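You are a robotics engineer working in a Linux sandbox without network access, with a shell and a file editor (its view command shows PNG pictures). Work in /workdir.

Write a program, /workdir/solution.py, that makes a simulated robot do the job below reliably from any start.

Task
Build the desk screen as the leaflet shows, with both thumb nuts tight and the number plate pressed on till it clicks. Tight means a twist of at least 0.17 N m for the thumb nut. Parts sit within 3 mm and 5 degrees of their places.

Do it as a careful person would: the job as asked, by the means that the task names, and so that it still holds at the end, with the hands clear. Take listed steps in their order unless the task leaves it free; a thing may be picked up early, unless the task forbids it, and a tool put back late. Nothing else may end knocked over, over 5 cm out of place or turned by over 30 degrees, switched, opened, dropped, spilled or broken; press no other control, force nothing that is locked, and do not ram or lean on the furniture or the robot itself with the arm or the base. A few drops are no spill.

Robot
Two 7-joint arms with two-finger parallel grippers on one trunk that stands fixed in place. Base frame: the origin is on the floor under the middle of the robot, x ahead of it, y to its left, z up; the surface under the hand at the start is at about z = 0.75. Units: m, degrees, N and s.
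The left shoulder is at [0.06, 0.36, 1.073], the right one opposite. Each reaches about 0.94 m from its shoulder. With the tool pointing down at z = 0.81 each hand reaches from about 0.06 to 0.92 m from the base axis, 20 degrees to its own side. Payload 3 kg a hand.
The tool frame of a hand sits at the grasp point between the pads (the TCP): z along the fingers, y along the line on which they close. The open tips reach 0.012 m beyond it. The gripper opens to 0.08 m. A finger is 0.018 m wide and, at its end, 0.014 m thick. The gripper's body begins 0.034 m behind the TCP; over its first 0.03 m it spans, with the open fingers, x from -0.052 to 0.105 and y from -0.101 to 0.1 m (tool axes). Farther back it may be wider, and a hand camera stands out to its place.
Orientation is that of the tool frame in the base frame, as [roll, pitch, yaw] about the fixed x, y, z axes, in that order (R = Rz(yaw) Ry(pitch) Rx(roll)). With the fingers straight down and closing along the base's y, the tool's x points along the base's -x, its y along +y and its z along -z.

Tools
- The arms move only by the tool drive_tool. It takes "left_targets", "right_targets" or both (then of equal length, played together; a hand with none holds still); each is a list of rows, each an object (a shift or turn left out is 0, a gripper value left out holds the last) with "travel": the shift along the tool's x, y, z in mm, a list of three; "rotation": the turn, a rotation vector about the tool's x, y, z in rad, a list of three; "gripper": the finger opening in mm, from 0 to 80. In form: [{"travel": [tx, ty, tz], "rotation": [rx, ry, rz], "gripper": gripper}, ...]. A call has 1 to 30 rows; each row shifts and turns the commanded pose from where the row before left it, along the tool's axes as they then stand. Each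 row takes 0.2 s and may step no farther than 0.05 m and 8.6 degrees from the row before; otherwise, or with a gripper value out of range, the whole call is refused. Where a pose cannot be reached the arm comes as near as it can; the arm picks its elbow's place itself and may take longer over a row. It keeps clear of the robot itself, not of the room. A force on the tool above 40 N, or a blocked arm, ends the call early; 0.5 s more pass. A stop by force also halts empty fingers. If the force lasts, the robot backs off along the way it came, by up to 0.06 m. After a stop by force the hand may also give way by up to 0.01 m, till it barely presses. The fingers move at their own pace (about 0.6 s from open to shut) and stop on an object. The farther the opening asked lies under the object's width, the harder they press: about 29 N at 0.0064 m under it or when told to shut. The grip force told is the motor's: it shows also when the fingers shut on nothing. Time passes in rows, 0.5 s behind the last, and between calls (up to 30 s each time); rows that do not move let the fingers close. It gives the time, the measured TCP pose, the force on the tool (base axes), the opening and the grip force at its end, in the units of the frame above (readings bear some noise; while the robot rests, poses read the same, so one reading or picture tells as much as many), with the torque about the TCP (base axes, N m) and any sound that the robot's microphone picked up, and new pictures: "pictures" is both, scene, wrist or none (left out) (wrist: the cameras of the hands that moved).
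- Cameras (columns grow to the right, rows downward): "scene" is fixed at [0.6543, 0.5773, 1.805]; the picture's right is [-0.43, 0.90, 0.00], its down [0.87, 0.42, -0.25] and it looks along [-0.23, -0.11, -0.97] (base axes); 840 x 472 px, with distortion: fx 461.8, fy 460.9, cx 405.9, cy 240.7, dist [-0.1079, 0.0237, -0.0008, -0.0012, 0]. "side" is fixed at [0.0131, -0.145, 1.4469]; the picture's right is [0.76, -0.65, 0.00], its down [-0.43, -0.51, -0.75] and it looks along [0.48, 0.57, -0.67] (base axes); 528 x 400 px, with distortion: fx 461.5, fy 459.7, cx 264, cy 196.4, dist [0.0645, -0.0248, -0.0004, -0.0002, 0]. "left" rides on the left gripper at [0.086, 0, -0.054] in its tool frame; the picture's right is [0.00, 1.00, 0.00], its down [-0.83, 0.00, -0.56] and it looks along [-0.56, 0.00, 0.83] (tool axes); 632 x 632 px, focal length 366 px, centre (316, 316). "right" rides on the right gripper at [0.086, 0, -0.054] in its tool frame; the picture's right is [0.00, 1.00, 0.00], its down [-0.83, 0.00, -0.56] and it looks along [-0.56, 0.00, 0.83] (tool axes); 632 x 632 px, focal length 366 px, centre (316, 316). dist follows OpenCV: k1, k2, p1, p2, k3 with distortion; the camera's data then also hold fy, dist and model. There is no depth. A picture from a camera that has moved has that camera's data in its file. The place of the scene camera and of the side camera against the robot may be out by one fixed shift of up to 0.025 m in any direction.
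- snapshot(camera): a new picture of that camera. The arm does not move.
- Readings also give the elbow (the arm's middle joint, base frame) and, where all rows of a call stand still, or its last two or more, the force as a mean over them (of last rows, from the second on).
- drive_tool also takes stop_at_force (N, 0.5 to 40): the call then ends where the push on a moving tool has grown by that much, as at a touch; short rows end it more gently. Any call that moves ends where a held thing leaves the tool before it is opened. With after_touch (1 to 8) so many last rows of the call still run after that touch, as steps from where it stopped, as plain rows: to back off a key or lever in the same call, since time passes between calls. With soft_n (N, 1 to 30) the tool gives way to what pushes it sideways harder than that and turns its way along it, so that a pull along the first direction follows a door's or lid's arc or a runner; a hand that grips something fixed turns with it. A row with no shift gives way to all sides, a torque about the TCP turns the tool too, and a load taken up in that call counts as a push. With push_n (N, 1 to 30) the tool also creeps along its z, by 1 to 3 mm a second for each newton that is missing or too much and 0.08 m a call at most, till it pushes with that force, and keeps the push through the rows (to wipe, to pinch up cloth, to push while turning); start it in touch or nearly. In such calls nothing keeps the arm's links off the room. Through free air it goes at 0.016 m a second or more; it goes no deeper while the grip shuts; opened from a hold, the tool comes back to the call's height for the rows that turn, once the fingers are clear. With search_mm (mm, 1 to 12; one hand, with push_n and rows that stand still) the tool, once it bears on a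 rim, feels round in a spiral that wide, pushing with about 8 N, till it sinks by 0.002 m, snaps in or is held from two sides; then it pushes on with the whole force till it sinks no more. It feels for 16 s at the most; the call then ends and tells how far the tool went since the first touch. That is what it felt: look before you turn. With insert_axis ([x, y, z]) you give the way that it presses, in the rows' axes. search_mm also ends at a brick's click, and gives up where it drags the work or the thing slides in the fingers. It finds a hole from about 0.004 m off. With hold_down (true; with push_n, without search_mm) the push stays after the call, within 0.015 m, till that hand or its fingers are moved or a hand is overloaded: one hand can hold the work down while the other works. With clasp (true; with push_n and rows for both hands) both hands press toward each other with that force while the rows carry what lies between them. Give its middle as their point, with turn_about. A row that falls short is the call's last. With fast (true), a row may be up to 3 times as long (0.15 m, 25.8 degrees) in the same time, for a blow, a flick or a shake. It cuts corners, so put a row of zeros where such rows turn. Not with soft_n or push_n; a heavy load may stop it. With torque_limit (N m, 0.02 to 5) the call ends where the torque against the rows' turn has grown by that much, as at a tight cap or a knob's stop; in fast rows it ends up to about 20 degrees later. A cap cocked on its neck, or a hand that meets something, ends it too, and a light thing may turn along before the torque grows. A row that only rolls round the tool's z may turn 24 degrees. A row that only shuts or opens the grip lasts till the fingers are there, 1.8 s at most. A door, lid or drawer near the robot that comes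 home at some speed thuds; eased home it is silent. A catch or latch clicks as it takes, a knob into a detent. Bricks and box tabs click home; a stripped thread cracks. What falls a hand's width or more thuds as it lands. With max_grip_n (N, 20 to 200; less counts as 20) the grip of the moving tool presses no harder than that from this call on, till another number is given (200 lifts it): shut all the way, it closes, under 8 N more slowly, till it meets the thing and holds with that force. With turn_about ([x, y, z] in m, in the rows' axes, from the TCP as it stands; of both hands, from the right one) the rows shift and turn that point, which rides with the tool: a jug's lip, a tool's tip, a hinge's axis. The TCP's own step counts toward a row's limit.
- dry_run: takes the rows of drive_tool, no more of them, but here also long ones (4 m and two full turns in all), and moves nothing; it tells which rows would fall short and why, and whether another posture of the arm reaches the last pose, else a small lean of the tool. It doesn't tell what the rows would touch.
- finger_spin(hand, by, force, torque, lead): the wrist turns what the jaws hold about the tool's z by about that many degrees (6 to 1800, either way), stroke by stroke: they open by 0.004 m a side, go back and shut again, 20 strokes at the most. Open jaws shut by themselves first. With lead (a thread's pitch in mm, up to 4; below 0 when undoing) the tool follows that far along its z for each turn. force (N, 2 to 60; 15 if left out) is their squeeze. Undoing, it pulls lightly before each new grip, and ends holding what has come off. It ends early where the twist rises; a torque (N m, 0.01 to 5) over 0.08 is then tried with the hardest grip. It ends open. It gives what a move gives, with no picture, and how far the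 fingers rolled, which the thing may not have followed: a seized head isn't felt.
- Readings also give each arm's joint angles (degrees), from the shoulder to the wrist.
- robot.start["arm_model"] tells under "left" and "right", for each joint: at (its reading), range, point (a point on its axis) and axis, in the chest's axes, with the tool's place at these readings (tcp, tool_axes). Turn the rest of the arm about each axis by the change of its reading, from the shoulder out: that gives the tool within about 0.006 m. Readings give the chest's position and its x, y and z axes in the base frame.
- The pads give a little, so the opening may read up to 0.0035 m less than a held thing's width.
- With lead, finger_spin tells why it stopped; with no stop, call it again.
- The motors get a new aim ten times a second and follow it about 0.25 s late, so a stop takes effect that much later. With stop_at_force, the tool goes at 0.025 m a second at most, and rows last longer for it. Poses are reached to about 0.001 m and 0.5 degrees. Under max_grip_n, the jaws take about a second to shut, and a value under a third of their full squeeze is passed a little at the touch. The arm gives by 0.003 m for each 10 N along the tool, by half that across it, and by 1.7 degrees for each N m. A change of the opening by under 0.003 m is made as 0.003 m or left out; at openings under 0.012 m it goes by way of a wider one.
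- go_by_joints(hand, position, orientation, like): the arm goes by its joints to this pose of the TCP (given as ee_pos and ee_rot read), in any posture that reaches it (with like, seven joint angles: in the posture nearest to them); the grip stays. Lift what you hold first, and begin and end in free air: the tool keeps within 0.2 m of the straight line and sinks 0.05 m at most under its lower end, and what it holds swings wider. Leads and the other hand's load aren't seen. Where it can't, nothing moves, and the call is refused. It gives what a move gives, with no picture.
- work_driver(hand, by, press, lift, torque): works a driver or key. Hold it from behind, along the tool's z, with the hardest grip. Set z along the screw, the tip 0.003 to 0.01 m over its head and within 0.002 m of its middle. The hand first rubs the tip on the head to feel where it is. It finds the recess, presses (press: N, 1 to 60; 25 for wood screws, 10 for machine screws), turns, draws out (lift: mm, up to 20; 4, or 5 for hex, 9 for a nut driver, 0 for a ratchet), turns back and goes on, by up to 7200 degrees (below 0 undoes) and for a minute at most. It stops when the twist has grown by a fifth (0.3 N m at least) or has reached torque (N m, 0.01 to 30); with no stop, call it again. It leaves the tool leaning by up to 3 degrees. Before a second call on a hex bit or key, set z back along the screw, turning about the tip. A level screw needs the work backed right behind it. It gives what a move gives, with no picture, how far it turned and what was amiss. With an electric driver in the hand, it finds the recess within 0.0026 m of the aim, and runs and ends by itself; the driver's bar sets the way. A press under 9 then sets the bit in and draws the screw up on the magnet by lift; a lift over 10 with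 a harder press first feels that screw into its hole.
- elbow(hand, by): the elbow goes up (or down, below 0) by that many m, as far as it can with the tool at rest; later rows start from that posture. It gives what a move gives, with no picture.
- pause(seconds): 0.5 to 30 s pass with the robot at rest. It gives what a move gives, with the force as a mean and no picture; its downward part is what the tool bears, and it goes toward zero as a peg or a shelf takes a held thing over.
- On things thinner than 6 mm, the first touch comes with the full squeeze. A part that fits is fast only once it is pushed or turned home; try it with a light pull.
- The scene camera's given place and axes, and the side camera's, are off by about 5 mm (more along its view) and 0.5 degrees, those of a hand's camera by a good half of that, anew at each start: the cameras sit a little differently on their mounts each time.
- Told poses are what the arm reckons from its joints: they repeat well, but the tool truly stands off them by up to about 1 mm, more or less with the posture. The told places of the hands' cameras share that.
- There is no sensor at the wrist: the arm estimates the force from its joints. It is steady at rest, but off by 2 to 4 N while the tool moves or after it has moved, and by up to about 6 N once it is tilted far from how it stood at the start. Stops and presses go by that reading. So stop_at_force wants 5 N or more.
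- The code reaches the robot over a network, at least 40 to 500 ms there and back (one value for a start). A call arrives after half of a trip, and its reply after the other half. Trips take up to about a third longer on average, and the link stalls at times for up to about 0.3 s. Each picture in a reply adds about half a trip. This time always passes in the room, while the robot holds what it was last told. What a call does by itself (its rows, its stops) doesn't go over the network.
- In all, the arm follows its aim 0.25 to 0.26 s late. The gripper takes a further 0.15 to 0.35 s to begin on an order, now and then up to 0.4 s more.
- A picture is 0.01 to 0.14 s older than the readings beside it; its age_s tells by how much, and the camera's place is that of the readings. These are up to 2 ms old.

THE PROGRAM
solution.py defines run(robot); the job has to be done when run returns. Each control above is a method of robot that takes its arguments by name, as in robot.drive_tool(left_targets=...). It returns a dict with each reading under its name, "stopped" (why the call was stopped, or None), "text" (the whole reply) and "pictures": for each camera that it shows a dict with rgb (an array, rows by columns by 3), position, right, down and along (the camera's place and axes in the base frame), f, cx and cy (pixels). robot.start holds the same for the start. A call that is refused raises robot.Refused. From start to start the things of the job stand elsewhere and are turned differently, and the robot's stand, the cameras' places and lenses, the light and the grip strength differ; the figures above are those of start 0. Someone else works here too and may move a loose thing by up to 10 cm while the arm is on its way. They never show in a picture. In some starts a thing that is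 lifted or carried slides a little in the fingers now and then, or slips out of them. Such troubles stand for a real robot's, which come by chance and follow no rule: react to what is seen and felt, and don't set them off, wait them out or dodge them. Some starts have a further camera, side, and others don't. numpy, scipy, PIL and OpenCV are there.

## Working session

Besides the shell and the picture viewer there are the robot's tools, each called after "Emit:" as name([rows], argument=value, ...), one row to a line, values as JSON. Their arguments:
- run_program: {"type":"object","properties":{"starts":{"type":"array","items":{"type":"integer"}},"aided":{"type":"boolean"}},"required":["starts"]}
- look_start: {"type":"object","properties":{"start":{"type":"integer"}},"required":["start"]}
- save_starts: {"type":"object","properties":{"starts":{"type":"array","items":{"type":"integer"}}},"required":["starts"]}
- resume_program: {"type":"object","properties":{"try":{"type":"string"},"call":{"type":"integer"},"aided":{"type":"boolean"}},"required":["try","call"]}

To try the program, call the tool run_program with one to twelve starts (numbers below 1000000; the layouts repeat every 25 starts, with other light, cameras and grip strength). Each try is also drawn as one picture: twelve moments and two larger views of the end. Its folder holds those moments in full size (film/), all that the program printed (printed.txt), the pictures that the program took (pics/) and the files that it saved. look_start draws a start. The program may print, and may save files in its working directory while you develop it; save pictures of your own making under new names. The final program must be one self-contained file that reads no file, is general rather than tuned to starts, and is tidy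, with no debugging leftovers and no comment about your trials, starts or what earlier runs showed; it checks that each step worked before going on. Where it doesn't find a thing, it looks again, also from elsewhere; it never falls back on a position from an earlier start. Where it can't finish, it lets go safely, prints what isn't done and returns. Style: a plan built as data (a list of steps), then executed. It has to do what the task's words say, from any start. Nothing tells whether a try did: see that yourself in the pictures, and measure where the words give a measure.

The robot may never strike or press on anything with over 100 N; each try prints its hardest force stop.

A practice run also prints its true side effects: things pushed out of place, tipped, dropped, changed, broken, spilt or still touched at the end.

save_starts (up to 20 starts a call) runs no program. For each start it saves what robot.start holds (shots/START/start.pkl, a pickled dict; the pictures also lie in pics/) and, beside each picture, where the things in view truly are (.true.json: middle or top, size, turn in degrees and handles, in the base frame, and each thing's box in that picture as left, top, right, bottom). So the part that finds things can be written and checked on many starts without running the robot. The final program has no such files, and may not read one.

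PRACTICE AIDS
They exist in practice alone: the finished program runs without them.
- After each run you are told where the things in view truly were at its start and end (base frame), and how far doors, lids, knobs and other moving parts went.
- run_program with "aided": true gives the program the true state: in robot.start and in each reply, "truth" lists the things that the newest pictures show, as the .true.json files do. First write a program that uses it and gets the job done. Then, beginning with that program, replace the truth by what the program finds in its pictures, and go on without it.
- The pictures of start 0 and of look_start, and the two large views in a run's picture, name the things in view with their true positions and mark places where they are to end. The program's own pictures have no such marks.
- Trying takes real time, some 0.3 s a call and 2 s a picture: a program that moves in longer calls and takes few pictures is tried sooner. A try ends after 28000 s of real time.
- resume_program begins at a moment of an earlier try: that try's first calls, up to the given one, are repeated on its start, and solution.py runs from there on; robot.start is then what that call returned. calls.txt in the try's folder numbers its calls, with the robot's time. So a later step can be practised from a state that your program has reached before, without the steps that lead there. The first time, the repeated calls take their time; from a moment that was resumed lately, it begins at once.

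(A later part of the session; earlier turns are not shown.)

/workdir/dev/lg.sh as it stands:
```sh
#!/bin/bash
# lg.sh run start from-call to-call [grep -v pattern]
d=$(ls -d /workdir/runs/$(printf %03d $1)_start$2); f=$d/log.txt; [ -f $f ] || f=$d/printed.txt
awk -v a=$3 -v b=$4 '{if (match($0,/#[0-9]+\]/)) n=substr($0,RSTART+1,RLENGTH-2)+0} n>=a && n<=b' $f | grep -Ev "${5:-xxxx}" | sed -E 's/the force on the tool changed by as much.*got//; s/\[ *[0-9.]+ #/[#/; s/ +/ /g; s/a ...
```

```bash
cd /workdir && W=260 dev/lg.sh 14 0 85 130 'locate foot' | head -50
```

```text
[#91] grip 38 38.199999999999996 0.0 [ 0.6 1.7 -0.2]
[#92] TEXT fingers rolled: 180.0 | strokes: 3 ('l', ([423.3, 345.8, 985.9]), ([ 0.5, 2. , -0.1]))
0.3 ['fingers rolled: 180.0', 'strokes: 3'] [('gro', 59.0), ('thu', -114.0)]
[#93] TEXT fingers rolled: 180.0 | strokes: 3 ('l', ([423.2, 345.6, 985.8]), ([0.3, 1.7, 0. ]))
0.4 ['fingers rolled: 180.0', 'strokes: 3'] [('gro', 59.0), ('thu', -115.0)]
[#94] TEXT fingers rolled: 180.0 | strokes: 3 ('l', ([423.4, 346.1, 985.3]), ([-0.4, 1.6, -0.4]))
0.55 ['fingers rolled: 180.0', 'strokes: 3'] [('gro', 59.0), ('thu', -115.0)]
[#98] truth screen leaflet [754. 690. 883.] -91.0 0
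[#98] truth panel stand [463. 793. 761.] -79.0 0
[#99] locate top rail [3] q0.52 moved [ 0.22 0.29 0.31 0. -0. 0.03] [499.62 480.34 957.66] y60.35 t0.00
[#101] locate number plate [4] q0.88 moved [ 0.08 -0.52 -0.57 -0.48 -0.03 0.01] [385.94 206.07 772.19] y-2.60 t0.11
[#104] settle [ 0.47 -0.31 -0.29]
[#105] feel False miss [ 0.37 0.19 -0.49 0.01 0.03 -0.1 ] F [0.1 0.7 1.5] T [0.11, 0.01, -0.04] q [ 21 10 3 162 -4 8 25]
[#106] grip 0 4.8999999999999995 29.4 [0. 0.5 1.7]
[#107] truth number plate [386. 206. 816.] -3.0 0
[#107] feel False miss [ 0.37 -0.31 -0.59 0.01 0.03 -0.1 ] F [ 0.7 0.2 -1. ] T [0.05, 0.03, -0.07] q [ 20 5 5 163 -1 13 24]
[#108] truth number plate [386. 206. 836.] -3.0 0
[#108] locate number plate HELD [5] q0.89 moved [ 0.45 0.08 -1.47 -0.22 0.74 0.09] [ 0.07 -0.01 21.98] y179.91 t179.23
[#109] truth number plate [ 499. 480. 1010.] 60.0 1
[#109] locate number plate HELD [6] q0.90 moved [ 0.05 -0.01 -0.06 -0.08 -0.07 -0.02] [-0. -0.05 22.04] y179.93 t179.27
orient True [ 1.82 -1.3 0.54]
[#112] locate number plate HELD [7] q0.87 moved [-0.5 0. 1.14 0. -0.28 0. ] [ 0.38 -0.04 20.89] y179.93 t179.52
[#113] truth number plate [500. 480. 999.] 60.0 1
[#114] settle [ 0.13 0.44 -0.35 0.2 0.4 -0.34]
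[#115] TEXT stopped in row 4 (left hand): ('l', ([500.2, 480.2, 990.4]), ([0.3, 1.6, 2.1]))
[#115] truth number plate [500. 480. 989.] 60.0 0
[#115] feel True miss [ 0.41 -0.32 3.85 0.07 0.08 -0.07] F [0.3 1.6 2.1] T [-0.03, -0.01, -0.06] q [ -6 -9 -10 142 -3 47 47]
orient True [ 1.71 -1.09 0.39]
[#116] locate number plate HELD [8] q0.86 moved [ 0.03 0. 0. 0. 0.09 -0. ] [ 0.38 -0.04 20.89] y179.93 t179.44
plate at [-0.07 -0.47 1.85 0.11 0.08 -0.07]
```

```bash
cd /workdir; ls; ls src dev runs; wc -l src/*; cat src/a_geom.py src/b_shape.py src/c_kit.py
```

```text
__pycache__
dev
pics
runs
shots
solution.py
src
start0
dev:
base.py
crop.py
e1.py
e2.py
e3.py
e4.py
e5.py
ed.py
fing.pkl
fing.py
hooks.py
lg.sh
m.png
m2.png
m3.png
meas.py
meas0.pkl
meas0_cam.pkl
mk.sh
mos.py
ov
rp.py
summ.py
t_vis.py
x1.py

runs:
003_start0
004_start0
005_start0
006_start0
007_start0
008_start0
009_start0
010_start0
010_start3
010_start5
010_start8
011_start0
011_start2
011_start3
011_start4
011_start5
011_start6
012_start0
013_start0
014_start0

src:
a_geom.py
b_shape.py
c_kit.py
d_vision.py
e_arm.py
f_cell.py
g_jobs.py
   94 src/a_geom.py
  110 src/b_shape.py
   96 src/c_kit.py
  301 src/d_vision.py
  197 src/e_arm.py
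  280 src/f_cell.py
  178 src/g_jobs.py
 1256 total
"""Builds the desk screen: posts, pin board, joining rail, pane, top rail, thumb nuts and number plate.

Lengths are in mm and angles in degrees, in the robot's base frame. Parts are found by fitting the edges
of their models to the hand cameras' pictures; every pick and every fit is checked before the next step.
"""
import copy
import itertools
from dataclasses import dataclass
from functools import cached_property, lru_cache

import cv2
import numpy as np
from scipy.ndimage import gaussian_filter1d
from scipy.spatial import ConvexHull
from scipy.spatial.transform import Rotation

HANDS = ('left', 'right')
EX, EY, EZ = np.eye(3)


# ---------------------------------------------------------------- poses

def vec(*values):
    return np.array(values, float)


def unit(v):
    return v / np.maximum(np.linalg.norm(v, axis=-1, keepdims=True), 1e-9)


def wrap(angle, period=360.0):
    return (angle + period / 2) % period - period / 2


def turn(axis, degrees):
    return Rotation.from_rotvec(np.radians(degrees) * np.asarray(axis, float)).as_matrix()


def rotvec(R):
    """The rotation vector of a matrix, in degrees."""
    return np.degrees(Rotation.from_matrix(R).as_rotvec())


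class Pose:
    """A rigid transform."""

    def __init__(self, p=(0, 0, 0), R=None):
        self.p = np.array(p, float)
        self.R = np.eye(3) if R is None else np.array(R, float)

    def __matmul__(self, other):
        return Pose(self.R @ other.p + self.p, self.R @ other.R)

    def __call__(self, points):
        return np.asarray(points, float) @ self.R.T + self.p

    @property
    def inv(self):
        return Pose(-self.R.T @ self.p, self.R.T)

    @property
    def yaw(self):
        return np.degrees(np.arctan2(self.R[1, 0], self.R[0, 0]))

    @property
    def tilt(self):
        return np.degrees(np.arccos(np.clip(self.R[2, 2], -1, 1)))

    def shifted(self, by):
        return Pose(self.p + by, self.R)

    def raised(self, by):
        return self.shifted(by * EZ)

    def nudged(self, step):
        """Shifted by step[:3] and turned by step[3:] about its own origin, along the outer axes."""
        return Pose(self.p + step[:3], turn(step[3:], 1) @ self.R)

    def minus(self, other):
        """The step that nudges other onto this pose."""
        return np.r_[self.p - other.p, rotvec(self.R @ other.R.T)]

    def stepped(self, step, pivot=(0, 0, 0)):
        """Shifted by step[:3] and turned by step[3:] about a point of its own, along its own axes."""
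        return self @ Pose(pivot) @ Pose(step[:3], turn(step[3:], 1)) @ Pose(pivot).inv

    def step_from(self, other, pivot=(0, 0, 0)):
        """The step of other that leads to this pose."""
        change = (other @ Pose(pivot)).inv @ self @ Pose(pivot)
        return np.r_[change.p, rotvec(change.R)]


def flat(x, y, z, yaw=0.0):
    return Pose((x, y, z), turn(EZ, yaw))


# ---------------------------------------------------------------- shapes

class Shape:
    """Boxes and upright cylinders, with points sampled along the edges that they show."""

    def __init__(self, boxes=(), cylinders=(), lines=(), rings=(), spacing=4.0, drawn=None):
        self.boxes = np.array(boxes, float).reshape(-1, 3, 2)
        self.cylinders = list(cylinders)
        self.points, self.tangents = np.zeros((0, 3)), np.zeros((0, 3))
        self.spacing = spacing
        for box in self.boxes[:drawn]:
            self._add_box(box)
        for a, b in lines:
            self._add(*self._sample(vec(*a), vec(*b)))
        for x, y, z, r in [*rings, *((x, y, top, r) for x, y, r, _, top in self.cylinders)]:
            a = np.linspace(0, 2 * np.pi, 20, endpoint=False)
            radial = np.c_[np.cos(a), np.sin(a), 0 * a]
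            self._add(vec(x, y, z) + r * radial, np.cross(EZ, radial))

    def _add(self, points, tangents):
        self.points, self.tangents = np.r_[self.points, points], np.r_[self.tangents, tangents]

    def _sample(self, a, b):
        length = np.linalg.norm(b - a)
        n = int(np.clip(round(length / self.spacing), 2, 36))
        return a + (np.arange(n)[:, None] + 1) / (n + 1) * (b - a), np.tile((b - a) / length, (n, 1))

    def _add_box(self, box):
        """Adds those parts of a box's edges that are creases of the whole body."""
        for axis, ends in itertools.product(range(3), itertools.product((0, 1), repeat=2)):
            i, j = (axis + 1) % 3, (axis + 2) % 3
            a, b = box[:, 0].copy(), box[:, 1].copy()
            a[i] = b[i] = box[i, ends[0]]
            a[j] = b[j] = box[j, ends[1]]
            points, tangents = self._sample(a, b)
            around = [0.05 * (s * np.eye(3)[i] + t * np.eye(3)[j]) for s in (-1, 1) for t in (-1, 1)]
            crease = sum(self.contains(points + d).astype(int) for d in around) % 2 == 1
            self._add(points[crease], tangents[crease])

    def contains(self, points):
        p = points[:, None, :]
        return ((p > self.boxes[None, :, :, 0]) & (p < self.boxes[None, :, :, 1])).all(2).any(1)

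    def distance(self, points):
        """How near the nearest of the points comes to the body."""
        solids = [*self.boxes, *(np.array(block(2 * r, 2 * r, low, top, x, y)) for x, y, r, low, top in self.cylinders)]
        return min(np.linalg.norm(points - np.clip(points, b[:, 0], b[:, 1]), axis=1).min() for b in solids)

    @cached_property
    def ball(self):
        """The middle and radius of a ball round the body."""
        middle = (self.points.min(0) + self.points.max(0)) / 2
        return middle, np.linalg.norm(self.points - middle, axis=1).max()

    def edges(self, eye):
        """Edge points and their directions, with the outlines that the cylinders show from eye."""
        points, tangents = [self.points], [self.tangents]
        for x, y, r, low, top in self.cylinders:
            side = r * unit(np.cross(EZ, vec(x, y, 0) - eye * (1, 1, 0)))
            for s in (-1, 1):
                p, t = self._sample(vec(x, y, low) + s * side, vec(x, y, top) + s * side)
                points.append(p)
                tangents.append(t)
        return np.concatenate(points), np.concatenate(tangents)

    def hides(self, eye, points, grow=-0.1):
        """Which points lie behind the body as seen from eye (all in the body's frame)."""
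        d = points - eye
        d = np.where(np.abs(d) < 1e-6, 1e-6, d)
        hidden = np.zeros(len(points), bool)
        for box in self.boxes:
            t0, t1 = (box[:, 0] - grow - eye) / d, (box[:, 1] + grow - eye) / d
            enter, leave = np.minimum(t0, t1).max(1), np.maximum(t0, t1).min(1)
            hidden |= (enter < leave) & (enter < 1) & (leave > 0)
        for x, y, r, low, top in self.cylinders:
            o, a = eye[:2] - (x, y), (d[:, :2] ** 2).sum(1)
            mid = -(d[:, :2] @ o) / a
            half = np.sqrt(np.maximum(mid ** 2 - (o @ o - (r + grow) ** 2) / a, 0))
            t0, t1 = (low - grow - eye[2]) / d[:, 2], (top + grow - eye[2]) / d[:, 2]
            enter, leave = np.maximum(mid - half, np.minimum(t0, t1)), np.minimum(mid + half, np.maximum(t0, t1))
            hidden |= (enter < leave) & (enter < 1) & (leave > 0)
        return hidden


class Group:
    """Shapes that are seen as one, each with its pose."""

    def __init__(self, members):
        self.members = members

    def edges(self, eye):
        found = [(pose, *shape.edges(pose.inv(eye))) for shape, pose in self.members]
        return np.concatenate([pose(p) for pose, p, _ in found]), np.concatenate([t @ pose.R.T for pose, _, t in found])

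    def hides(self, eye, points, grow):
        return np.any([shape.hides(pose.inv(eye), pose.inv(points), grow) for shape, pose in self.members], axis=0)


def block(length, width, low, top, x=0.0, y=0.0):
    return (x - length / 2, x + length / 2), (y - width / 2, y + width / 2), (low, top)


def gap(a, pose_a, b, pose_b, far=60.0):
    """The distance between two shapes, or far if it is more."""
    if np.linalg.norm(pose_a(a.ball[0]) - pose_b(b.ball[0])) > a.ball[1] + b.ball[1] + far:
        return far
    a_in_b = pose_b.inv @ pose_a
    return min(far, b.distance(a_in_b(a.points)), a.distance(a_in_b.inv(b.points)))


# ---------------------------------------------------------------- the kit (origins at the middle of the underside)

TABLE = 750.0
BOARD_TOP = 22.0
SOCKET_X, SOCKET_FLOOR, BEAM_TOP = 150.0, 12.0, 38.0
POST_TOP, STUD_TOP, STUD_X = 196.0, 215.0, -4.0
BOTH = (-1, 1)

FOOT = Shape([block(359, 90, 0, 7.7), block(276.7, 35.9, 1, 37.1),
              *(block(7.35, 35.9, 1, 37.1, x=s * 165.325) for s in BOTH),
              *(block(337.9, 6.3, 1, 37.1, y=s * 14.8) for s in BOTH),
              *(block(23.3, 6.3, 1, 37.1, x=s * SOCKET_X, y=t * 14.8) for s in BOTH for t in BOTH)])
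POST = Shape([block(14.4, 21.7, 0, 195.5, x=-3.65), *(block(10.85, 7.35, 0, 195.5, 5.425, s * 7.175) for s in BOTH)],
             [(STUD_X, 0, 2.85, 195.5, 213.8)], spacing=2.5)
PIN_BOARD = Shape([block(291, 5.6, 0, 99.9), block(273.2, 10.8, 7, 93)])
JOINING_RAIL = Shape([*(block(275.9, 2.6, 0, 19.4, y=s * 5.25) for s in BOTH), block(275.9, 8.5, 6, 14),
                      block(291, 6.1, 6, 14)], spacing=2.5)
PANE = Shape([block(291.2, 5.9, 0, 58.8)], spacing=2.5)
TOP_RAIL = Shape([block(334, 22.4, 0, 10)], rings=[(s * x, 0, 10, r) for s in BOTH for x, r in ((154, 3.1), (30, 1.7))])
NUT = Shape(cylinders=[(0, 0, 12.05, 3.9, 14.7)], rings=[(0, 0, 14.7, 2.9), (0, 0, 3.9, 12.05)])
PLATE = Shape([block(109.3, 5.2, 1, 46.4), block(109.3, 12, 0, 7.1)], spacing=2.5)
FITTINGS_BOARD = Shape([block(329.7, 160, 0, 21.5)], spacing=6)
PANEL_STAND = Shape([block(320, 160, 0, 21.5)], spacing=6)


@dataclass(eq=False)
class Part:
    """A thing on the table. Its pose is in the base frame, or in the tool frame while an arm holds it."""
    name: str
    shape: Shape
    board: str = None       # the board that it comes on
    home: Pose = None       # its place on that board
    grasp: float = 0.0      # height of the TCP over its underside
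    width: float = 0.0      # its width between the pads
    lean: float = 0.03      # how far from upright it may stand
    pose: Pose = None
    floor: float = TABLE    # height of its underside while it stands
    holder: object = None
    fitted: bool = False


def new_kit():
    fittings, stand = 'fittings board', 'panel stand'
    parts = [
        Part('foot', FOOT, grasp=25, width=36),
        Part(fittings, FITTINGS_BOARD),
        Part(stand, PANEL_STAND),
        Part('inner post', POST, fittings, flat(30, 45, 4, -90), 186, 22, lean=0.3),
        Part('outer post', POST, fittings, flat(110, 45, 4), 186, 22, lean=0.3),
        Part('pin board', PIN_BOARD, stand, flat(0, 50, 4), 84, 12, lean=0.3),
        Part('joining rail', JOINING_RAIL, stand, flat(0, -55, BOARD_TOP), 15, 13),
        Part('frosted pane', PANE, stand, flat(0, -5, 8), 48, 6, lean=0.3),
        Part('top rail', TOP_RAIL, fittings, flat(0, -55, BOARD_TOP), 13.5, 22),
        Part('outer thumb nut', NUT, fittings, flat(70, -8, BOARD_TOP), 16, 24),
        Part('inner thumb nut', NUT, fittings, flat(-20, -8, BOARD_TOP), 16, 24),
        Part('number plate', PLATE, fittings, flat(-85, 45, BOARD_TOP), 21, 5, lean=0.3),
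    ]
    return {part.name: part for part in parts}


# ---------------------------------------------------------------- the hand (tool frame)

DOWN = Pose(R=np.diag([-1.0, 1.0, -1.0]))
CAMERA = Pose((86.3, 0, -54.15), turn(EY, -34.23) @ turn(EZ, 90))


@lru_cache(maxsize=None)
def hand_shape(opening):
    """The room that the gripper and its camera take."""
    fingers = [box for s in BOTH for box in (block(18, 14, -6, 12, y=s * (opening / 2 + 7)),
                                             block(21, 22, -34, -6, y=s * (opening / 2 + 16)))]
    return Shape([*fingers, block(48, 202, -64, -34), block(86, 120, -64, -36, x=-9),
                  block(86, 204, -200, -64, x=-9), block(75, 44, -100, -36, x=68)], spacing=12)


FOREARM = Shape([block(120, 120, 0, 400)], spacing=30)


@lru_cache(maxsize=None)
def hand_blind(opening):
    """What of the gripper stands in its own camera's view."""
    fingers = [box for s in BOTH for box in (block(19, 16, -8, 12, y=s * (opening / 2 + 7.5)),
                                             block(24, 28, -50, -8, y=s * (opening / 2 + 16)))]
    return Shape([*fingers, block(80, 200, -64, -37, x=-8)], drawn=0)


def pad_outline(opening):
    """The clear edges of the dark finger pads."""
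    lines = []
    for s in BOTH:
        y = [s * (opening / 2 + depth) for depth in (1, 2, 7, 8, 9.42, 9.26)]
        lines += [((-8.04, y[0], -5.66), (-8.04, y[2], -5.66)), ((8.71, y[1], 9.65), (8.71, y[3], 9.65)),
                  ((8.71, y[4], -5), (8.71, y[5], 10)), ((-8, y[3], -5.66), (8, y[3], -5.66))]
    return Shape(lines=lines, spacing=1.0)
```

```bash
cd /workdir; cat src/d_vision.py
```

```text
# ---------------------------------------------------------------- seeing

class View:
    """A picture with the place that it was taken from."""

    def __init__(self, picture, arm=None, tools=None, opening=0.0):
        self.arm, self.tools, self.opening = arm, tools or {}, opening
        self.focal = vec(picture['f'], picture.get('fy', picture['f']))
        self.centre = vec(picture['cx'], picture['cy']) - 0.5
        image = np.ascontiguousarray(picture['rgb'][..., :3])
        if picture.get('dist') is not None:
            lens = np.array([[self.focal[0], 0, self.centre[0]], [0, self.focal[1], self.centre[1]], [0, 0, 1]])
            image = cv2.undistort(image, lens, np.array(picture['dist'], float))
        self.image = image.astype(np.float32) * np.float32(150 / max(np.percentile(image, 90), 1))
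        axes = np.array([picture['right'], picture['down'], picture['along']], float).T
        self.told = Pose(1000 * np.array(picture['position']), Rotation.from_matrix(axes).as_matrix())
        self.shift, self.error, self.rivals = Pose(), np.zeros(6), []
        rows, columns = np.mgrid[20:image.shape[0] - 20:25, 20:image.shape[1] - 20:25]
        spots = np.c_[columns.ravel(), rows.ravel()]
        self.grain = max(0.5, np.percentile(self.contrast(spots, np.tile((1.0, 0), (len(spots), 1)), 2)[1], 40))

    def camera(self, riding=False):
        """The camera's pose; riding: as it stands to things in the hand."""
        if self.arm is None:
            return self.told
        camera = self.tools[self.arm.hand] @ self.arm.mount
        return camera if riding else self.shift @ camera.stepped(self.error)

    def place_of(self, part):
        return self.tools[part.holder.hand] @ part.pose if part.holder else part.pose

    def pixels(self, local):
        return local[:, :2] / np.maximum(local[:, 2:], 1e-3) * self.focal + self.centre

    def inside(self, local, border=6):
        uv, (height, width) = self.pixels(local), self.image.shape[:2]
        return (local[:, 2] > 20) & (uv > border).all(1) & (uv < (width - border, height - border)).all(1)

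    def contrast(self, pixels, normals, reach):
        """The picture's gradient across each edge point, at offsets of up to reach pixels."""
        offsets = np.arange(-reach - 3, reach + 3.01, 0.5)
        along = normals[:, ::-1] * (-1, 1)
        profile = 0
        for k in (-1.5, 0, 1.5):
            at = (pixels[:, None] + k * along[:, None] + offsets[None, :, None] * normals[:, None]).astype(np.float32)
            profile = profile + cv2.remap(self.image, at, None, cv2.INTER_CUBIC, borderMode=cv2.BORDER_REPLICATE) / 3
        slope = gaussian_filter1d(profile, 1.2, axis=1, order=1)
        return offsets[4:-4], 2 * np.sqrt((slope ** 2).mean(2))[:, 4:-4]

    def clearness(self, contrast):
        """From 0 for the picture's grain to 1 for a plain edge."""
        return np.clip((contrast / self.grain - 2) / 4, 0, 1)

    @cached_property
    def wood(self):
        """From 0 to 1: how much each pixel has the colour of the boards."""
        smooth = cv2.GaussianBlur(self.image, (0, 0), 1.0) + 6
        redness = np.log(smooth[..., 0] / smooth[..., 1])
        lit = smooth[..., 1] > 60
        return np.clip((redness - np.median(redness[lit]) - 0.09) / 0.08, 0, 1)

    def plan(self, image, corner, size, scale, height):
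        """An image of this view drawn as a map of the level plane at that height, and where it is known."""
        rows, columns = np.mgrid[:size[1], :size[0]]
        ground = np.c_[corner[0] + scale * columns.ravel(), corner[1] + scale * rows.ravel(), np.full(rows.size, height)]
        local = self.camera().inv(ground)
        known = self.inside(local)
        if self.arm:
            mount = self.arm.mount
            known[known] = ~hand_blind(round(self.opening)).hides(mount.p, mount(local[known]), grow=1.5)
        at = np.clip(self.pixels(local), -10, 5000).reshape(size[1], size[0], 2).astype(np.float32)
        return cv2.remap(image, at, None, cv2.INTER_LINEAR), known.reshape(size[1], size[0])


class Outline:
    """The edge points of a part that a view should show, and how they move in it with the poses."""

    def __init__(self, view, part, others):
        self.view = view
        self.riding = part.holder is not None and part.holder is view.arm
        camera, pose = view.camera(self.riding), view.place_of(part)
        in_camera = camera.inv @ pose
        points, tangents = part.shape.edges(in_camera.inv.p)
        local = in_camera(points)
        keep = view.inside(local)
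        for other in {part, *others}:
            if keep.any() and other.pose is not None:
                to_other = view.place_of(other).inv @ camera
                keep[keep] = ~other.shape.hides(to_other.p, to_other(local[keep]), -0.1 if other is part else 0.3)
        if view.arm and part.name != 'pads':
            mount = view.arm.mount
            keep[keep] = ~hand_blind(round(view.opening)).hides(mount.p, mount(local[keep]), grow=0.8)
        for hand, tool in view.tools.items():
            if view.arm is None or hand != view.arm.hand:
                to_hand = tool.inv @ camera
                opening = part.width if part.holder else 80
                keep[keep] = ~hand_shape(opening).hides(to_hand.p, to_hand(local[keep]), 1.0)
        run = view.pixels(in_camera(points + 0.1 * tangents)) - view.pixels(local)
        keep &= np.linalg.norm(run, axis=1) > 0.025 * view.focal[0] / np.maximum(local[:, 2], 1)
        self.points, self.local = points[keep], local[keep]
        self.pixels, self.normals = view.pixels(self.local), unit(run[keep])[:, ::-1] * (-1, 1)
        depth, across = self.local[:, 2:], self.normals * view.focal
        slope = np.c_[across / depth, -(across * self.local[:, :2]).sum(1, keepdims=True) / depth ** 2]
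        own = slope @ in_camera.R
        self.by_part = np.c_[own, np.radians(np.cross(self.points - pivot_of(part), own))]
        self.by_camera = -np.c_[slope, np.radians(np.cross(self.local, slope))]

    def __len__(self):
        return len(self.points)

    def unclaimed(self, offsets):
        """For each point and offset: 1, or less where an edge of another part is due."""
        claimed = np.zeros((len(self), len(offsets)))
        for rival in self.view.rivals:
            apart = rival.pixels[None] - self.pixels[:, None]
            across = (apart * self.normals[:, None]).sum(2)
            beside = ((apart ** 2).sum(2) - across ** 2 < 64) & (np.abs(across) < offsets[-1] + 3)
            i, j = np.nonzero(beside & (np.abs(self.normals @ rival.normals.T) > 0.97))
            np.maximum.at(claimed, i, np.exp(-((offsets - across[i, j, None]) / 1.8) ** 4))
        return 1 - 0.85 * claimed

    def match(self, reach):
        """For each point the offset of the nearest edge in the picture, and how clear that edge is."""
        offsets, contrast = self.view.contrast(self.pixels, self.normals, reach)
        mid, before, after = contrast[:, 1:-1], contrast[:, :-2], contrast[:, 2:]
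        free = self.unclaimed(offsets[1:-1])
        liking = free * np.minimum(mid, 12 * self.view.grain) * np.exp(-0.5 * (offsets[1:-1] / (0.6 * reach)) ** 2)
        liking[(mid <= before) | (mid < after)] = 0
        best = np.arange(len(self)), liking.argmax(1)
        a, b, c = before[best], mid[best], after[best]
        offset = offsets[1:-1][best[1]] + np.clip(0.25 * (a - c) / np.minimum(a - 2 * b + c, -1e-6), -0.5, 0.5)
        return offset, self.view.clearness(b) * free[best] * (liking[best] > 0)


def pivot_of(part):
    """The point of a part that it turns about: where it is held, else where it stands."""
    return part.pose.inv.p if part.holder else np.zeros(3)


def outlines(views, part, others):
    return [o for o in (Outline(view, part, others) for view in views) if len(o) >= 4]


def expectation(part, views):
    """The pose that a part's support or the pads give it, and how firmly (mm and degrees, along its own axes)."""
    if part.holder:
        across = 0.4 if any(view.arm is part.holder for view in views) else 1e-3
        return part.pose, vec(4, across, 4, across, 4, across)
    return flat(*part.pose.p[:2], part.floor, part.pose.yaw), vec(5, 5, 0.6, part.lean, min(part.lean, 0.3), 5)


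def slide(views, part, others, span):
    """Tries all steps of the part within span (mm and degrees) and takes the one that lies best on the edges."""
    seen = outlines(views, part, others)
    if not seen:
        return
    slopes = np.concatenate([o.by_part for o in seen])
    sharpness = np.percentile(np.abs(slopes), 90, axis=0)
    counts = np.minimum(np.ceil(np.array(span) * sharpness / 1.2), 14).astype(int)
    steps = np.array(list(itertools.product(*(np.linspace(-s, s, 2 * n + 1) * (n > 0) for s, n in zip(span, counts)))))
    score = -0.02 * len(slopes) * ((steps / np.maximum(span, 1e-6)) ** 2).sum(1)
    for o in seen:
        shifts = steps @ o.by_part.T
        reach = int(min(np.abs(shifts).max() + 2, 60))
        offsets, contrast = o.view.contrast(o.pixels, o.normals, reach)
        fit = gaussian_filter1d(np.tanh(contrast / (10 * o.view.grain)) * o.unclaimed(offsets), 1.0, axis=1)
        index = np.clip(np.rint((shifts - offsets[0]) * 2).astype(int), 0, len(offsets) - 1)
        score += fit[np.arange(len(o)), index] @ rarity(o.by_part, slopes)
    part.pose = part.pose.stepped(steps[score.argmax()], pivot_of(part))


def rarity(slopes, among):
    """Weights that let the few edges across a long part count beside the many along it."""
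    share = unit(among[:, :3]) ** 2
    return unit(slopes[:, :3]) ** 2 @ (1 / np.sqrt(3 * share.mean(0) + 0.05))


def refine(views, parts, others, reaches=(3, 2.5, 2, 1.5), calibrate=None):
    """Least squares of the parts' poses on the edges; with calibrate, of that arm's camera mount too."""
    priors = [(p.pose, np.full(6, 1e-3)) if p.name == 'pads' else expectation(p, views) for p in parts]
    size = 6 * (len(parts) + len(views) + 1)
    for reach in reaches:
        normal, pull = np.zeros((size, size)), np.zeros(size)
        for (i, part), (j, view) in itertools.product(enumerate(parts), enumerate(views, len(parts))):
            o = Outline(view, part, others)
            if len(o) < 4:
                continue
            offset, clear = o.match(reach)
            weight = 2.0 * clear / (1 + (offset / (0.3 * reach)) ** 2)
            slopes = np.zeros((len(o), size))
            slopes[:, 6 * i:6 * i + 6] = o.by_part
            slopes[:, 6 * j:6 * j + 6] = 0 if o.riding else o.by_camera
            slopes[:, -6:] = o.by_camera if calibrate else 0
            normal += slopes.T @ (slopes * weight[:, None])
            pull += slopes.T @ (weight * offset)
        now = [*(p.pose.step_from(mean, pivot_of(p)) for p, (mean, _) in zip(parts, priors)),
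               *(view.error for view in views), calibrate.mount.step_from(CAMERA) if calibrate else np.zeros(6)]
        spread = [*(s for _, s in priors), *[np.repeat((0.15, 0.03), 3)] * len(views), np.repeat((3.0, 0.35), 3)]
        firmness = np.concatenate(spread) ** -2.0
        steps = np.linalg.solve(normal + np.diag(firmness), pull - firmness * np.concatenate(now)).reshape(-1, 6)
        for part, step in zip(parts, steps):
            part.pose = part.pose.stepped(step, pivot_of(part))
        for view, step in zip(views, steps[len(parts):]):
            view.error = view.error + step
        if calibrate:
            calibrate.mount = calibrate.mount.stepped(steps[-1])
    for view in views:
        view.error = view.error * (len(views) > 1)


def support(views, part, others, axes=(0, 1)):
    """The share of the part's edges that the pictures bear out, in the worst of those directions."""
    found, wanted = np.zeros(3), np.zeros(3)
    for o in outlines(views, part, others):
        offset, clear = o.match(2.5)
        share = unit(o.by_part[:, :3]) ** 2
        found += (np.minimum(2 * clear, 1) * np.exp(-(offset / 1.1) ** 4)) @ share
        wanted += share.sum(0)
    return (found / (wanted + 1.0))[list(axes)].min()


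def locate(views, part, others, span=(4, 4, 0, 0, 0, 1.5)):
    """Fits a part that lies near its believed pose, and tells how well the pictures bear that out."""
    for view in views:
        view.rivals = [o for other in others if other is not part for o in outlines([view], other, others)]
    slide(views, part, others, span)
    refine(views, [part], others)
    for view in views:
        view.rivals = []
    return support(views, part, others, (1,) if part.holder else (0, 1))


def peaks(scores, corner, scale, yaws, count, apart):
    """The best separate places in a stack of score maps, one map a yaw: (score, x, y, yaw)."""
    best, which = scores.max(0), scores.argmax(0)
    found = []
    for _ in range(count):
        row, column = np.unravel_index(best.argmax(), best.shape)
        found.append((best[row, column], corner[0] + scale * column, corner[1] + scale * row, yaws[which[row, column]]))
        cv2.circle(best, (int(column), int(row)), int(apart / scale), -1e9, -1)
    return found


def wooden_boards(views, low, high, scale=5.0):
    """Likely places of the two boards between the corners low and high, by their colour."""
    size = np.ceil((high - low) / scale).astype(int) + 1
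    wood, known = np.zeros(size[::-1], np.float32), np.zeros(size[::-1], bool)
    for view in views:
        colour, shown = view.plan(view.wood, low, size, scale, TABLE + BOARD_TOP)
        wood, known = np.maximum(wood, colour * shown), known | shown
    evidence = (wood - 0.25 * known).astype(np.float32)
    half = int(215 / scale)
    y, x = scale * np.mgrid[-half:half + 1, -half:half + 1]
    yaws, scores = np.arange(-90, 90, 3.0), []
    for a in np.radians(yaws):
        beyond = np.maximum(np.abs(x * np.cos(a) + y * np.sin(a)) - 163, np.abs(y * np.cos(a) - x * np.sin(a)) - 81)
        mask = np.where(beyond < 0, 1.0, np.where(beyond < 25, -1.0, 0)) / (beyond < 0).sum()
        scores.append(cv2.filter2D(evidence, -1, mask.astype(np.float32), borderType=cv2.BORDER_CONSTANT))
    return [p[1:] for p in peaks(np.array(scores), low, scale, yaws, 4, 200) if p[0] > 0.04]


def likely_places(view, shape, floor, around, radius, count=4):
    """Likely places of an upright shape within radius of a point, by its edges as seen from above."""
    reach = shape.ball[1]
    scale = 2.0 if reach > 100 else 1.0
    level = (np.abs(shape.tangents[:, 2]) < 0.1) & (shape.points[:, 2] > 3)
    level &= ~shape.hides(vec(0, 0, 1e5), shape.points + 0.3 * EZ)
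    points, tangents = shape.points[level], shape.tangents[level]
    weights = rarity(tangents, tangents)
    half, wide = int(reach / scale) + 2, int(radius / scale)
    corner = around[:2] - scale * (half + wide)
    yaws = [0.0] if shape is NUT else np.arange(-90, 90, min(6.0, 200 / reach * scale))
    scores = np.zeros((len(yaws), 2 * wide + 1, 2 * wide + 1), np.float32)
    heights = np.rint(points[:, 2] / 4)
    for height in np.unique(heights):
        at = heights == height
        image, known = view.plan(view.image, corner, [2 * (half + wide) + 1] * 2, scale, floor + points[at, 2].mean())
        image = cv2.GaussianBlur(image, (0, 0), 0.7)
        doubled = ((cv2.Sobel(image, -1, 1, 0) + 1j * cv2.Sobel(image, -1, 0, 1)) ** 2).mean(2) / 64
        doubled *= cv2.erode(known.astype(np.uint8), np.ones((5, 5))) / (np.abs(doubled) + (4 * view.grain) ** 2)
        field = cv2.GaussianBlur(np.dstack([doubled.real, doubled.imag]).astype(np.float32), (0, 0), 0.8)
        for k, yaw in enumerate(yaws):
            spot = np.rint(points[at] @ turn(EZ, yaw).T / scale).astype(int) + half
            angle = 2 * (np.arctan2(tangents[at, 1], tangents[at, 0]) + np.radians(yaw))
            template = np.zeros((2 * half + 1, 2 * half + 1, 2), np.float32)
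            np.add.at(template, (spot[:, 1], spot[:, 0]), -np.c_[np.cos(angle), np.sin(angle)] * weights[at, None])
            scores[k] += cv2.matchTemplate(field, template, cv2.TM_CCORR)
    return [flat(x, y, floor, yaw) for _, x, y, yaw in peaks(scores, corner + scale * half, scale, yaws, count, 12)]


def calibrate_by_pads(view):
    """Sets a hand camera's mount from where its picture shows the finger pads."""
    arm = view.arm
    pads = Part('pads', pad_outline(view.opening), pose=Pose(), holder=arm)
    for span in (9, 1.5):
        slide([view], pads, [], (span, span, span, 0, 0, 0))
        arm.mount, pads.pose = pads.pose.inv @ arm.mount, Pose()
    refine([view], [pads], [], calibrate=arm)
    return support([view], pads, [], (1,))
```

```bash
cd /workdir; cat src/e_arm.py
```

```text
# ---------------------------------------------------------------- moving

class Trouble(Exception):
    """Something did not go as planned."""


def heading(tool):
    """The tool's turn about the vertical: 0 where its camera looks ahead."""
    return np.degrees(np.arctan2(-tool.R[0, 1], tool.R[1, 1]))


def pointing(yaw, pitch=0.0):
    """Fingers down, turned by yaw; pitch turns the camera's view farther downward."""
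    return turn(EZ, yaw) @ turn(EY, pitch) @ DOWN.R


class Arm:
    """One arm: its readings, its reach and its moves."""

    CRUISE = TABLE + 265
    MARGIN = 18.0

    def __init__(self, cell, hand):
        self.cell, self.hand = cell, hand
        self.side = 1 if hand == 'left' else -1
        self.shoulder = vec(60, 360 * self.side, 1073)
        self.parking = Pose((345, 500 * self.side, 1150), pointing(0))
        self.mount, self.calibrated, self.last_view = CAMERA, False, None
        self.held = None
        self.aim, self.readings_of_aim = self.pose, 0

    @property
    def pose(self):
        reading = self.cell.reading
        return Pose(1000 * np.array(reading[self.hand + '_ee_pos']),
                    Rotation.from_euler('xyz', reading[self.hand + '_ee_rot'], degrees=True).as_matrix())

    @property
    def opening(self):
        return 1000 * self.cell.reading[self.hand + '_grip_width']

    @property
    def force(self):
        return np.array(self.cell.reading[self.hand + '_force'])

    @property
    def other(self):
        return self.cell.arms[HANDS[self.hand == 'left']]

    @property
    def forearm(self):
        wrist = self.aim((0, 0, -207))
        along = unit(1000 * np.array(self.cell.reading[self.hand + '_elbow']) - wrist)
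        across = unit(np.cross(EZ, along))
        return FOREARM, Pose(wrist, np.c_[across, np.cross(along, across), along])

    def bodies(self, tool, opening=None):
        """The shapes and poses of the hand and of what it holds."""
        hand = hand_shape(round(self.opening if opening is None else opening)), tool
        return [hand, (self.held.shape, tool @ self.held.pose)] if self.held else [hand]

    def bearing(self, point):
        return np.degrees(np.arctan2(point[1] - self.shoulder[1], point[0] - self.shoulder[0]))

    def swing(self, tool):
        """The tool's turn against the arm, counted within the range of the last joint."""
        middle = -45 * self.side
        return middle + wrap(heading(tool) - self.bearing(tool.p) - middle)

    def ease(self, tool):
        """Roughly how many mm a pose lies inside the arm's limits."""
        axis = tool.R[:, 2]
        back = self.shoulder - (tool.p - 207 * axis)
        stretch = np.linalg.norm(back - 88 * unit(back - axis * (back @ axis)))
        return min(715 - stretch, stretch - 200, 2 * (156 - abs(self.swing(tool) + 45 * self.side)))

    def room(self, tool, opening=None, ignore=()):
        """How near the hand and what it holds would come to anything else."""
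        bodies = self.bodies(tool, opening)
        things = [(p.shape, p.pose) for p in self.cell.standing() if p not in ignore]
        things += [*self.other.bodies(self.other.aim), self.other.forearm]
        lowest = min(pose(shape.points)[:, 2].min() for shape, pose in bodies) - TABLE
        return min([lowest, *(gap(*body, *thing) for body in bodies for thing in things)])

    def overhang(self, tool):
        """How far what the hand holds would stand out into unknown surroundings; they are freer higher up."""
        points = (tool @ self.held.pose)(self.held.shape.points) if self.held else tool.p[None]
        return (self.cell.outside(points) - np.where(points[:, 2] > self.CRUISE + 10, 90, 15)).max()

    def between(self, a, b, step=45.0, eased=True):
        """Poses from a to b, no more than step apart, turning the way that the wrist can."""
        sweep = self.swing(b) + self.bearing(b.p) - self.swing(a) - self.bearing(a.p)
        lean = rotvec(turn(EZ, -sweep) @ b.R @ a.R.T)
        rows = max(np.linalg.norm(b.p - a.p) / step, (abs(sweep) + np.linalg.norm(lean)) / 8)
        t = np.linspace(0, 1, int(np.ceil(rows * (1.5 if eased else 1) + 1e-6)) + 1)[1:]
        return [Pose(a.p + s * (b.p - a.p), turn(EZ, s * sweep) @ turn(lean, s) @ a.R)
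                for s in (t * t * (3 - 2 * t) if eased else t)]

    def call(self, rows, **options):
        """One call of drive_tool; tells why it stopped, if it did."""
        reply = self.cell.note(self.cell.robot.drive_tool(**{self.hand + '_targets': rows}, **options))
        if reply['stopped'] or 'push_n' in options:
            self.aim, self.readings_of_aim = self.pose, 0
        return reply['stopped']

    def follow(self, poses, opening=None, picture=False, **options):
        """Drives through the poses; tells why it stopped short, if it did."""
        rows = []
        for pose in poses:
            step = pose.step_from(self.aim)
            rows.append({'travel': step[:3].tolist(), 'rotation': np.radians(step[3:]).tolist()})
            self.aim = pose
        if opening is not None:
            rows[0]['gripper'] = float(opening)
        for first in range(0, len(rows), 30):
            wanted = {'pictures': 'wrist'} if picture and first + 30 >= len(rows) else {}
            stopped = self.call(rows[first:first + 30], **options, **wanted)
            if stopped:
                return stopped
        return None

    def glide(self, poses, **options):
        """Drives through free air and comes to rest; the readings there correct the reckoned aim."""
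        stopped = self.follow([*poses, poses[-1], poses[-1]], **options)
        if stopped:
            raise Trouble(f'the {self.hand} arm was stopped: {stopped}')
        miss = self.pose.minus(self.aim)
        self.readings_of_aim += 1
        far = np.linalg.norm(miss[:3]) > 2.5
        self.aim = self.aim.nudged(miss * (1 if far else max(0.3, 1 / (self.readings_of_aim + 0.3))))
        if np.linalg.norm(miss[:3]) > 15:
            raise Trouble(f'the {self.hand} arm cannot reach its aim')

    def route(self, goal):
        """The shortest of some ways over or round the things between here and the goal."""
        start = self.aim
        across = goal.p - start.p
        distance, aside = np.linalg.norm(across[:2]), unit(np.cross(EZ, across))
        low = max(start.p[2], goal.p[2], self.CRUISE if distance > 150 and not self.held else 0)
        ways = itertools.product((0, 15, 35, 60, 90, 130, 170, 210, 250), (0, 60, -60, 120, -120, 180, -180))
        best = None
        for up, out in sorted(ways, key=lambda way: way[0] + 0.5 * abs(way[1])):
            a, b = (p.raised(low + up - p.p[2]) for p in (start, goal))
            level = self.between(a, b, 30)
            shares = [np.linalg.norm(p.p - a.p) / max(distance, 1) for p in level]
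            level = [p.shifted(out * np.sin(np.pi * s) * aside) for p, s in zip(level, shares)]
            steps = np.diff([a.p, *(p.p for p in level)], axis=0)
            if np.linalg.norm(steps, axis=1).max() > 48 or any(self.room(p) < self.MARGIN for p in (a, b, *level)):
                continue
            ease = min(min(self.ease(p), 20 - self.overhang(p)) for p in (a, *level))
            if best is None or ease > best[0]:
                best = ease, [*self.between(start, a, 30), *level, *self.between(b, goal, 20)]
            if ease >= min(15, *(min(self.ease(p), 20 - self.overhang(p)) for p in (start, goal))) - 1:
                break
        if best is None:
            raise Trouble(f'the {self.hand} arm finds no clear way')
        return best[1]

    def travel(self, goal, **options):
        if np.linalg.norm((goal.p - self.aim.p)[:2]) > 30:
            self.cell.make_way(self)
        self.glide(self.route(goal), **options)

    def look(self, goal=None, opening=None):
        """Takes a picture with the hand's camera, from goal or from where it is."""
        if goal is None:
            self.follow([self.aim], picture=True)
        else:
            self.travel(goal, opening=opening, picture=True)
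        return self.view()

    def view(self):
        cell = self.cell
        picture = cell.reading.get('pictures', {}).get(self.hand) or cell.robot.snapshot(camera=self.hand)['pictures'][self.hand]
        self.last_view = View(picture, self, {hand: arm.pose for hand, arm in cell.arms.items()}, self.opening)
        return self.last_view

    def settle(self, goal, points, tolerance, tries=7):
        """Approaches goal from above until those points of the tool frame are, seen from above, where they should be."""
        for attempt in range(tries):
            miss = np.linalg.norm((self.pose(points) - goal(points))[:, :2], axis=1).max()
            if miss < tolerance * (1 + 0.15 * attempt) and abs(self.pose.p[2] - goal.p[2]) < 1:
                return
            detour = goal.nudged(vec(1.5, 1.5, 6, 0.3, 0.3, 0.5) * ((-1) ** attempt, 1, 1, 1, 1, (-1) ** (attempt // 2)))
            self.glide([*self.between(self.aim, detour, 10), detour, goal.raised(3), goal.raised(1), goal])

    def feel(self, goal, force=7.0, **options):
        """Goes straight to goal, slowly over the last mm; tells whether it met something on the way."""
        length = np.linalg.norm(goal.p - self.aim.p)
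        near = goal.shifted(unit(self.aim.p - goal.p) * min(4, length))
        poses = [*self.between(self.aim, near, 12, eased=False), *self.between(near, goal, 1.5, eased=False)]
        return bool(self.follow(poses, stop_at_force=force, **options))

    def grip(self, opening):
        self.call([{'gripper': float(opening)}])
```

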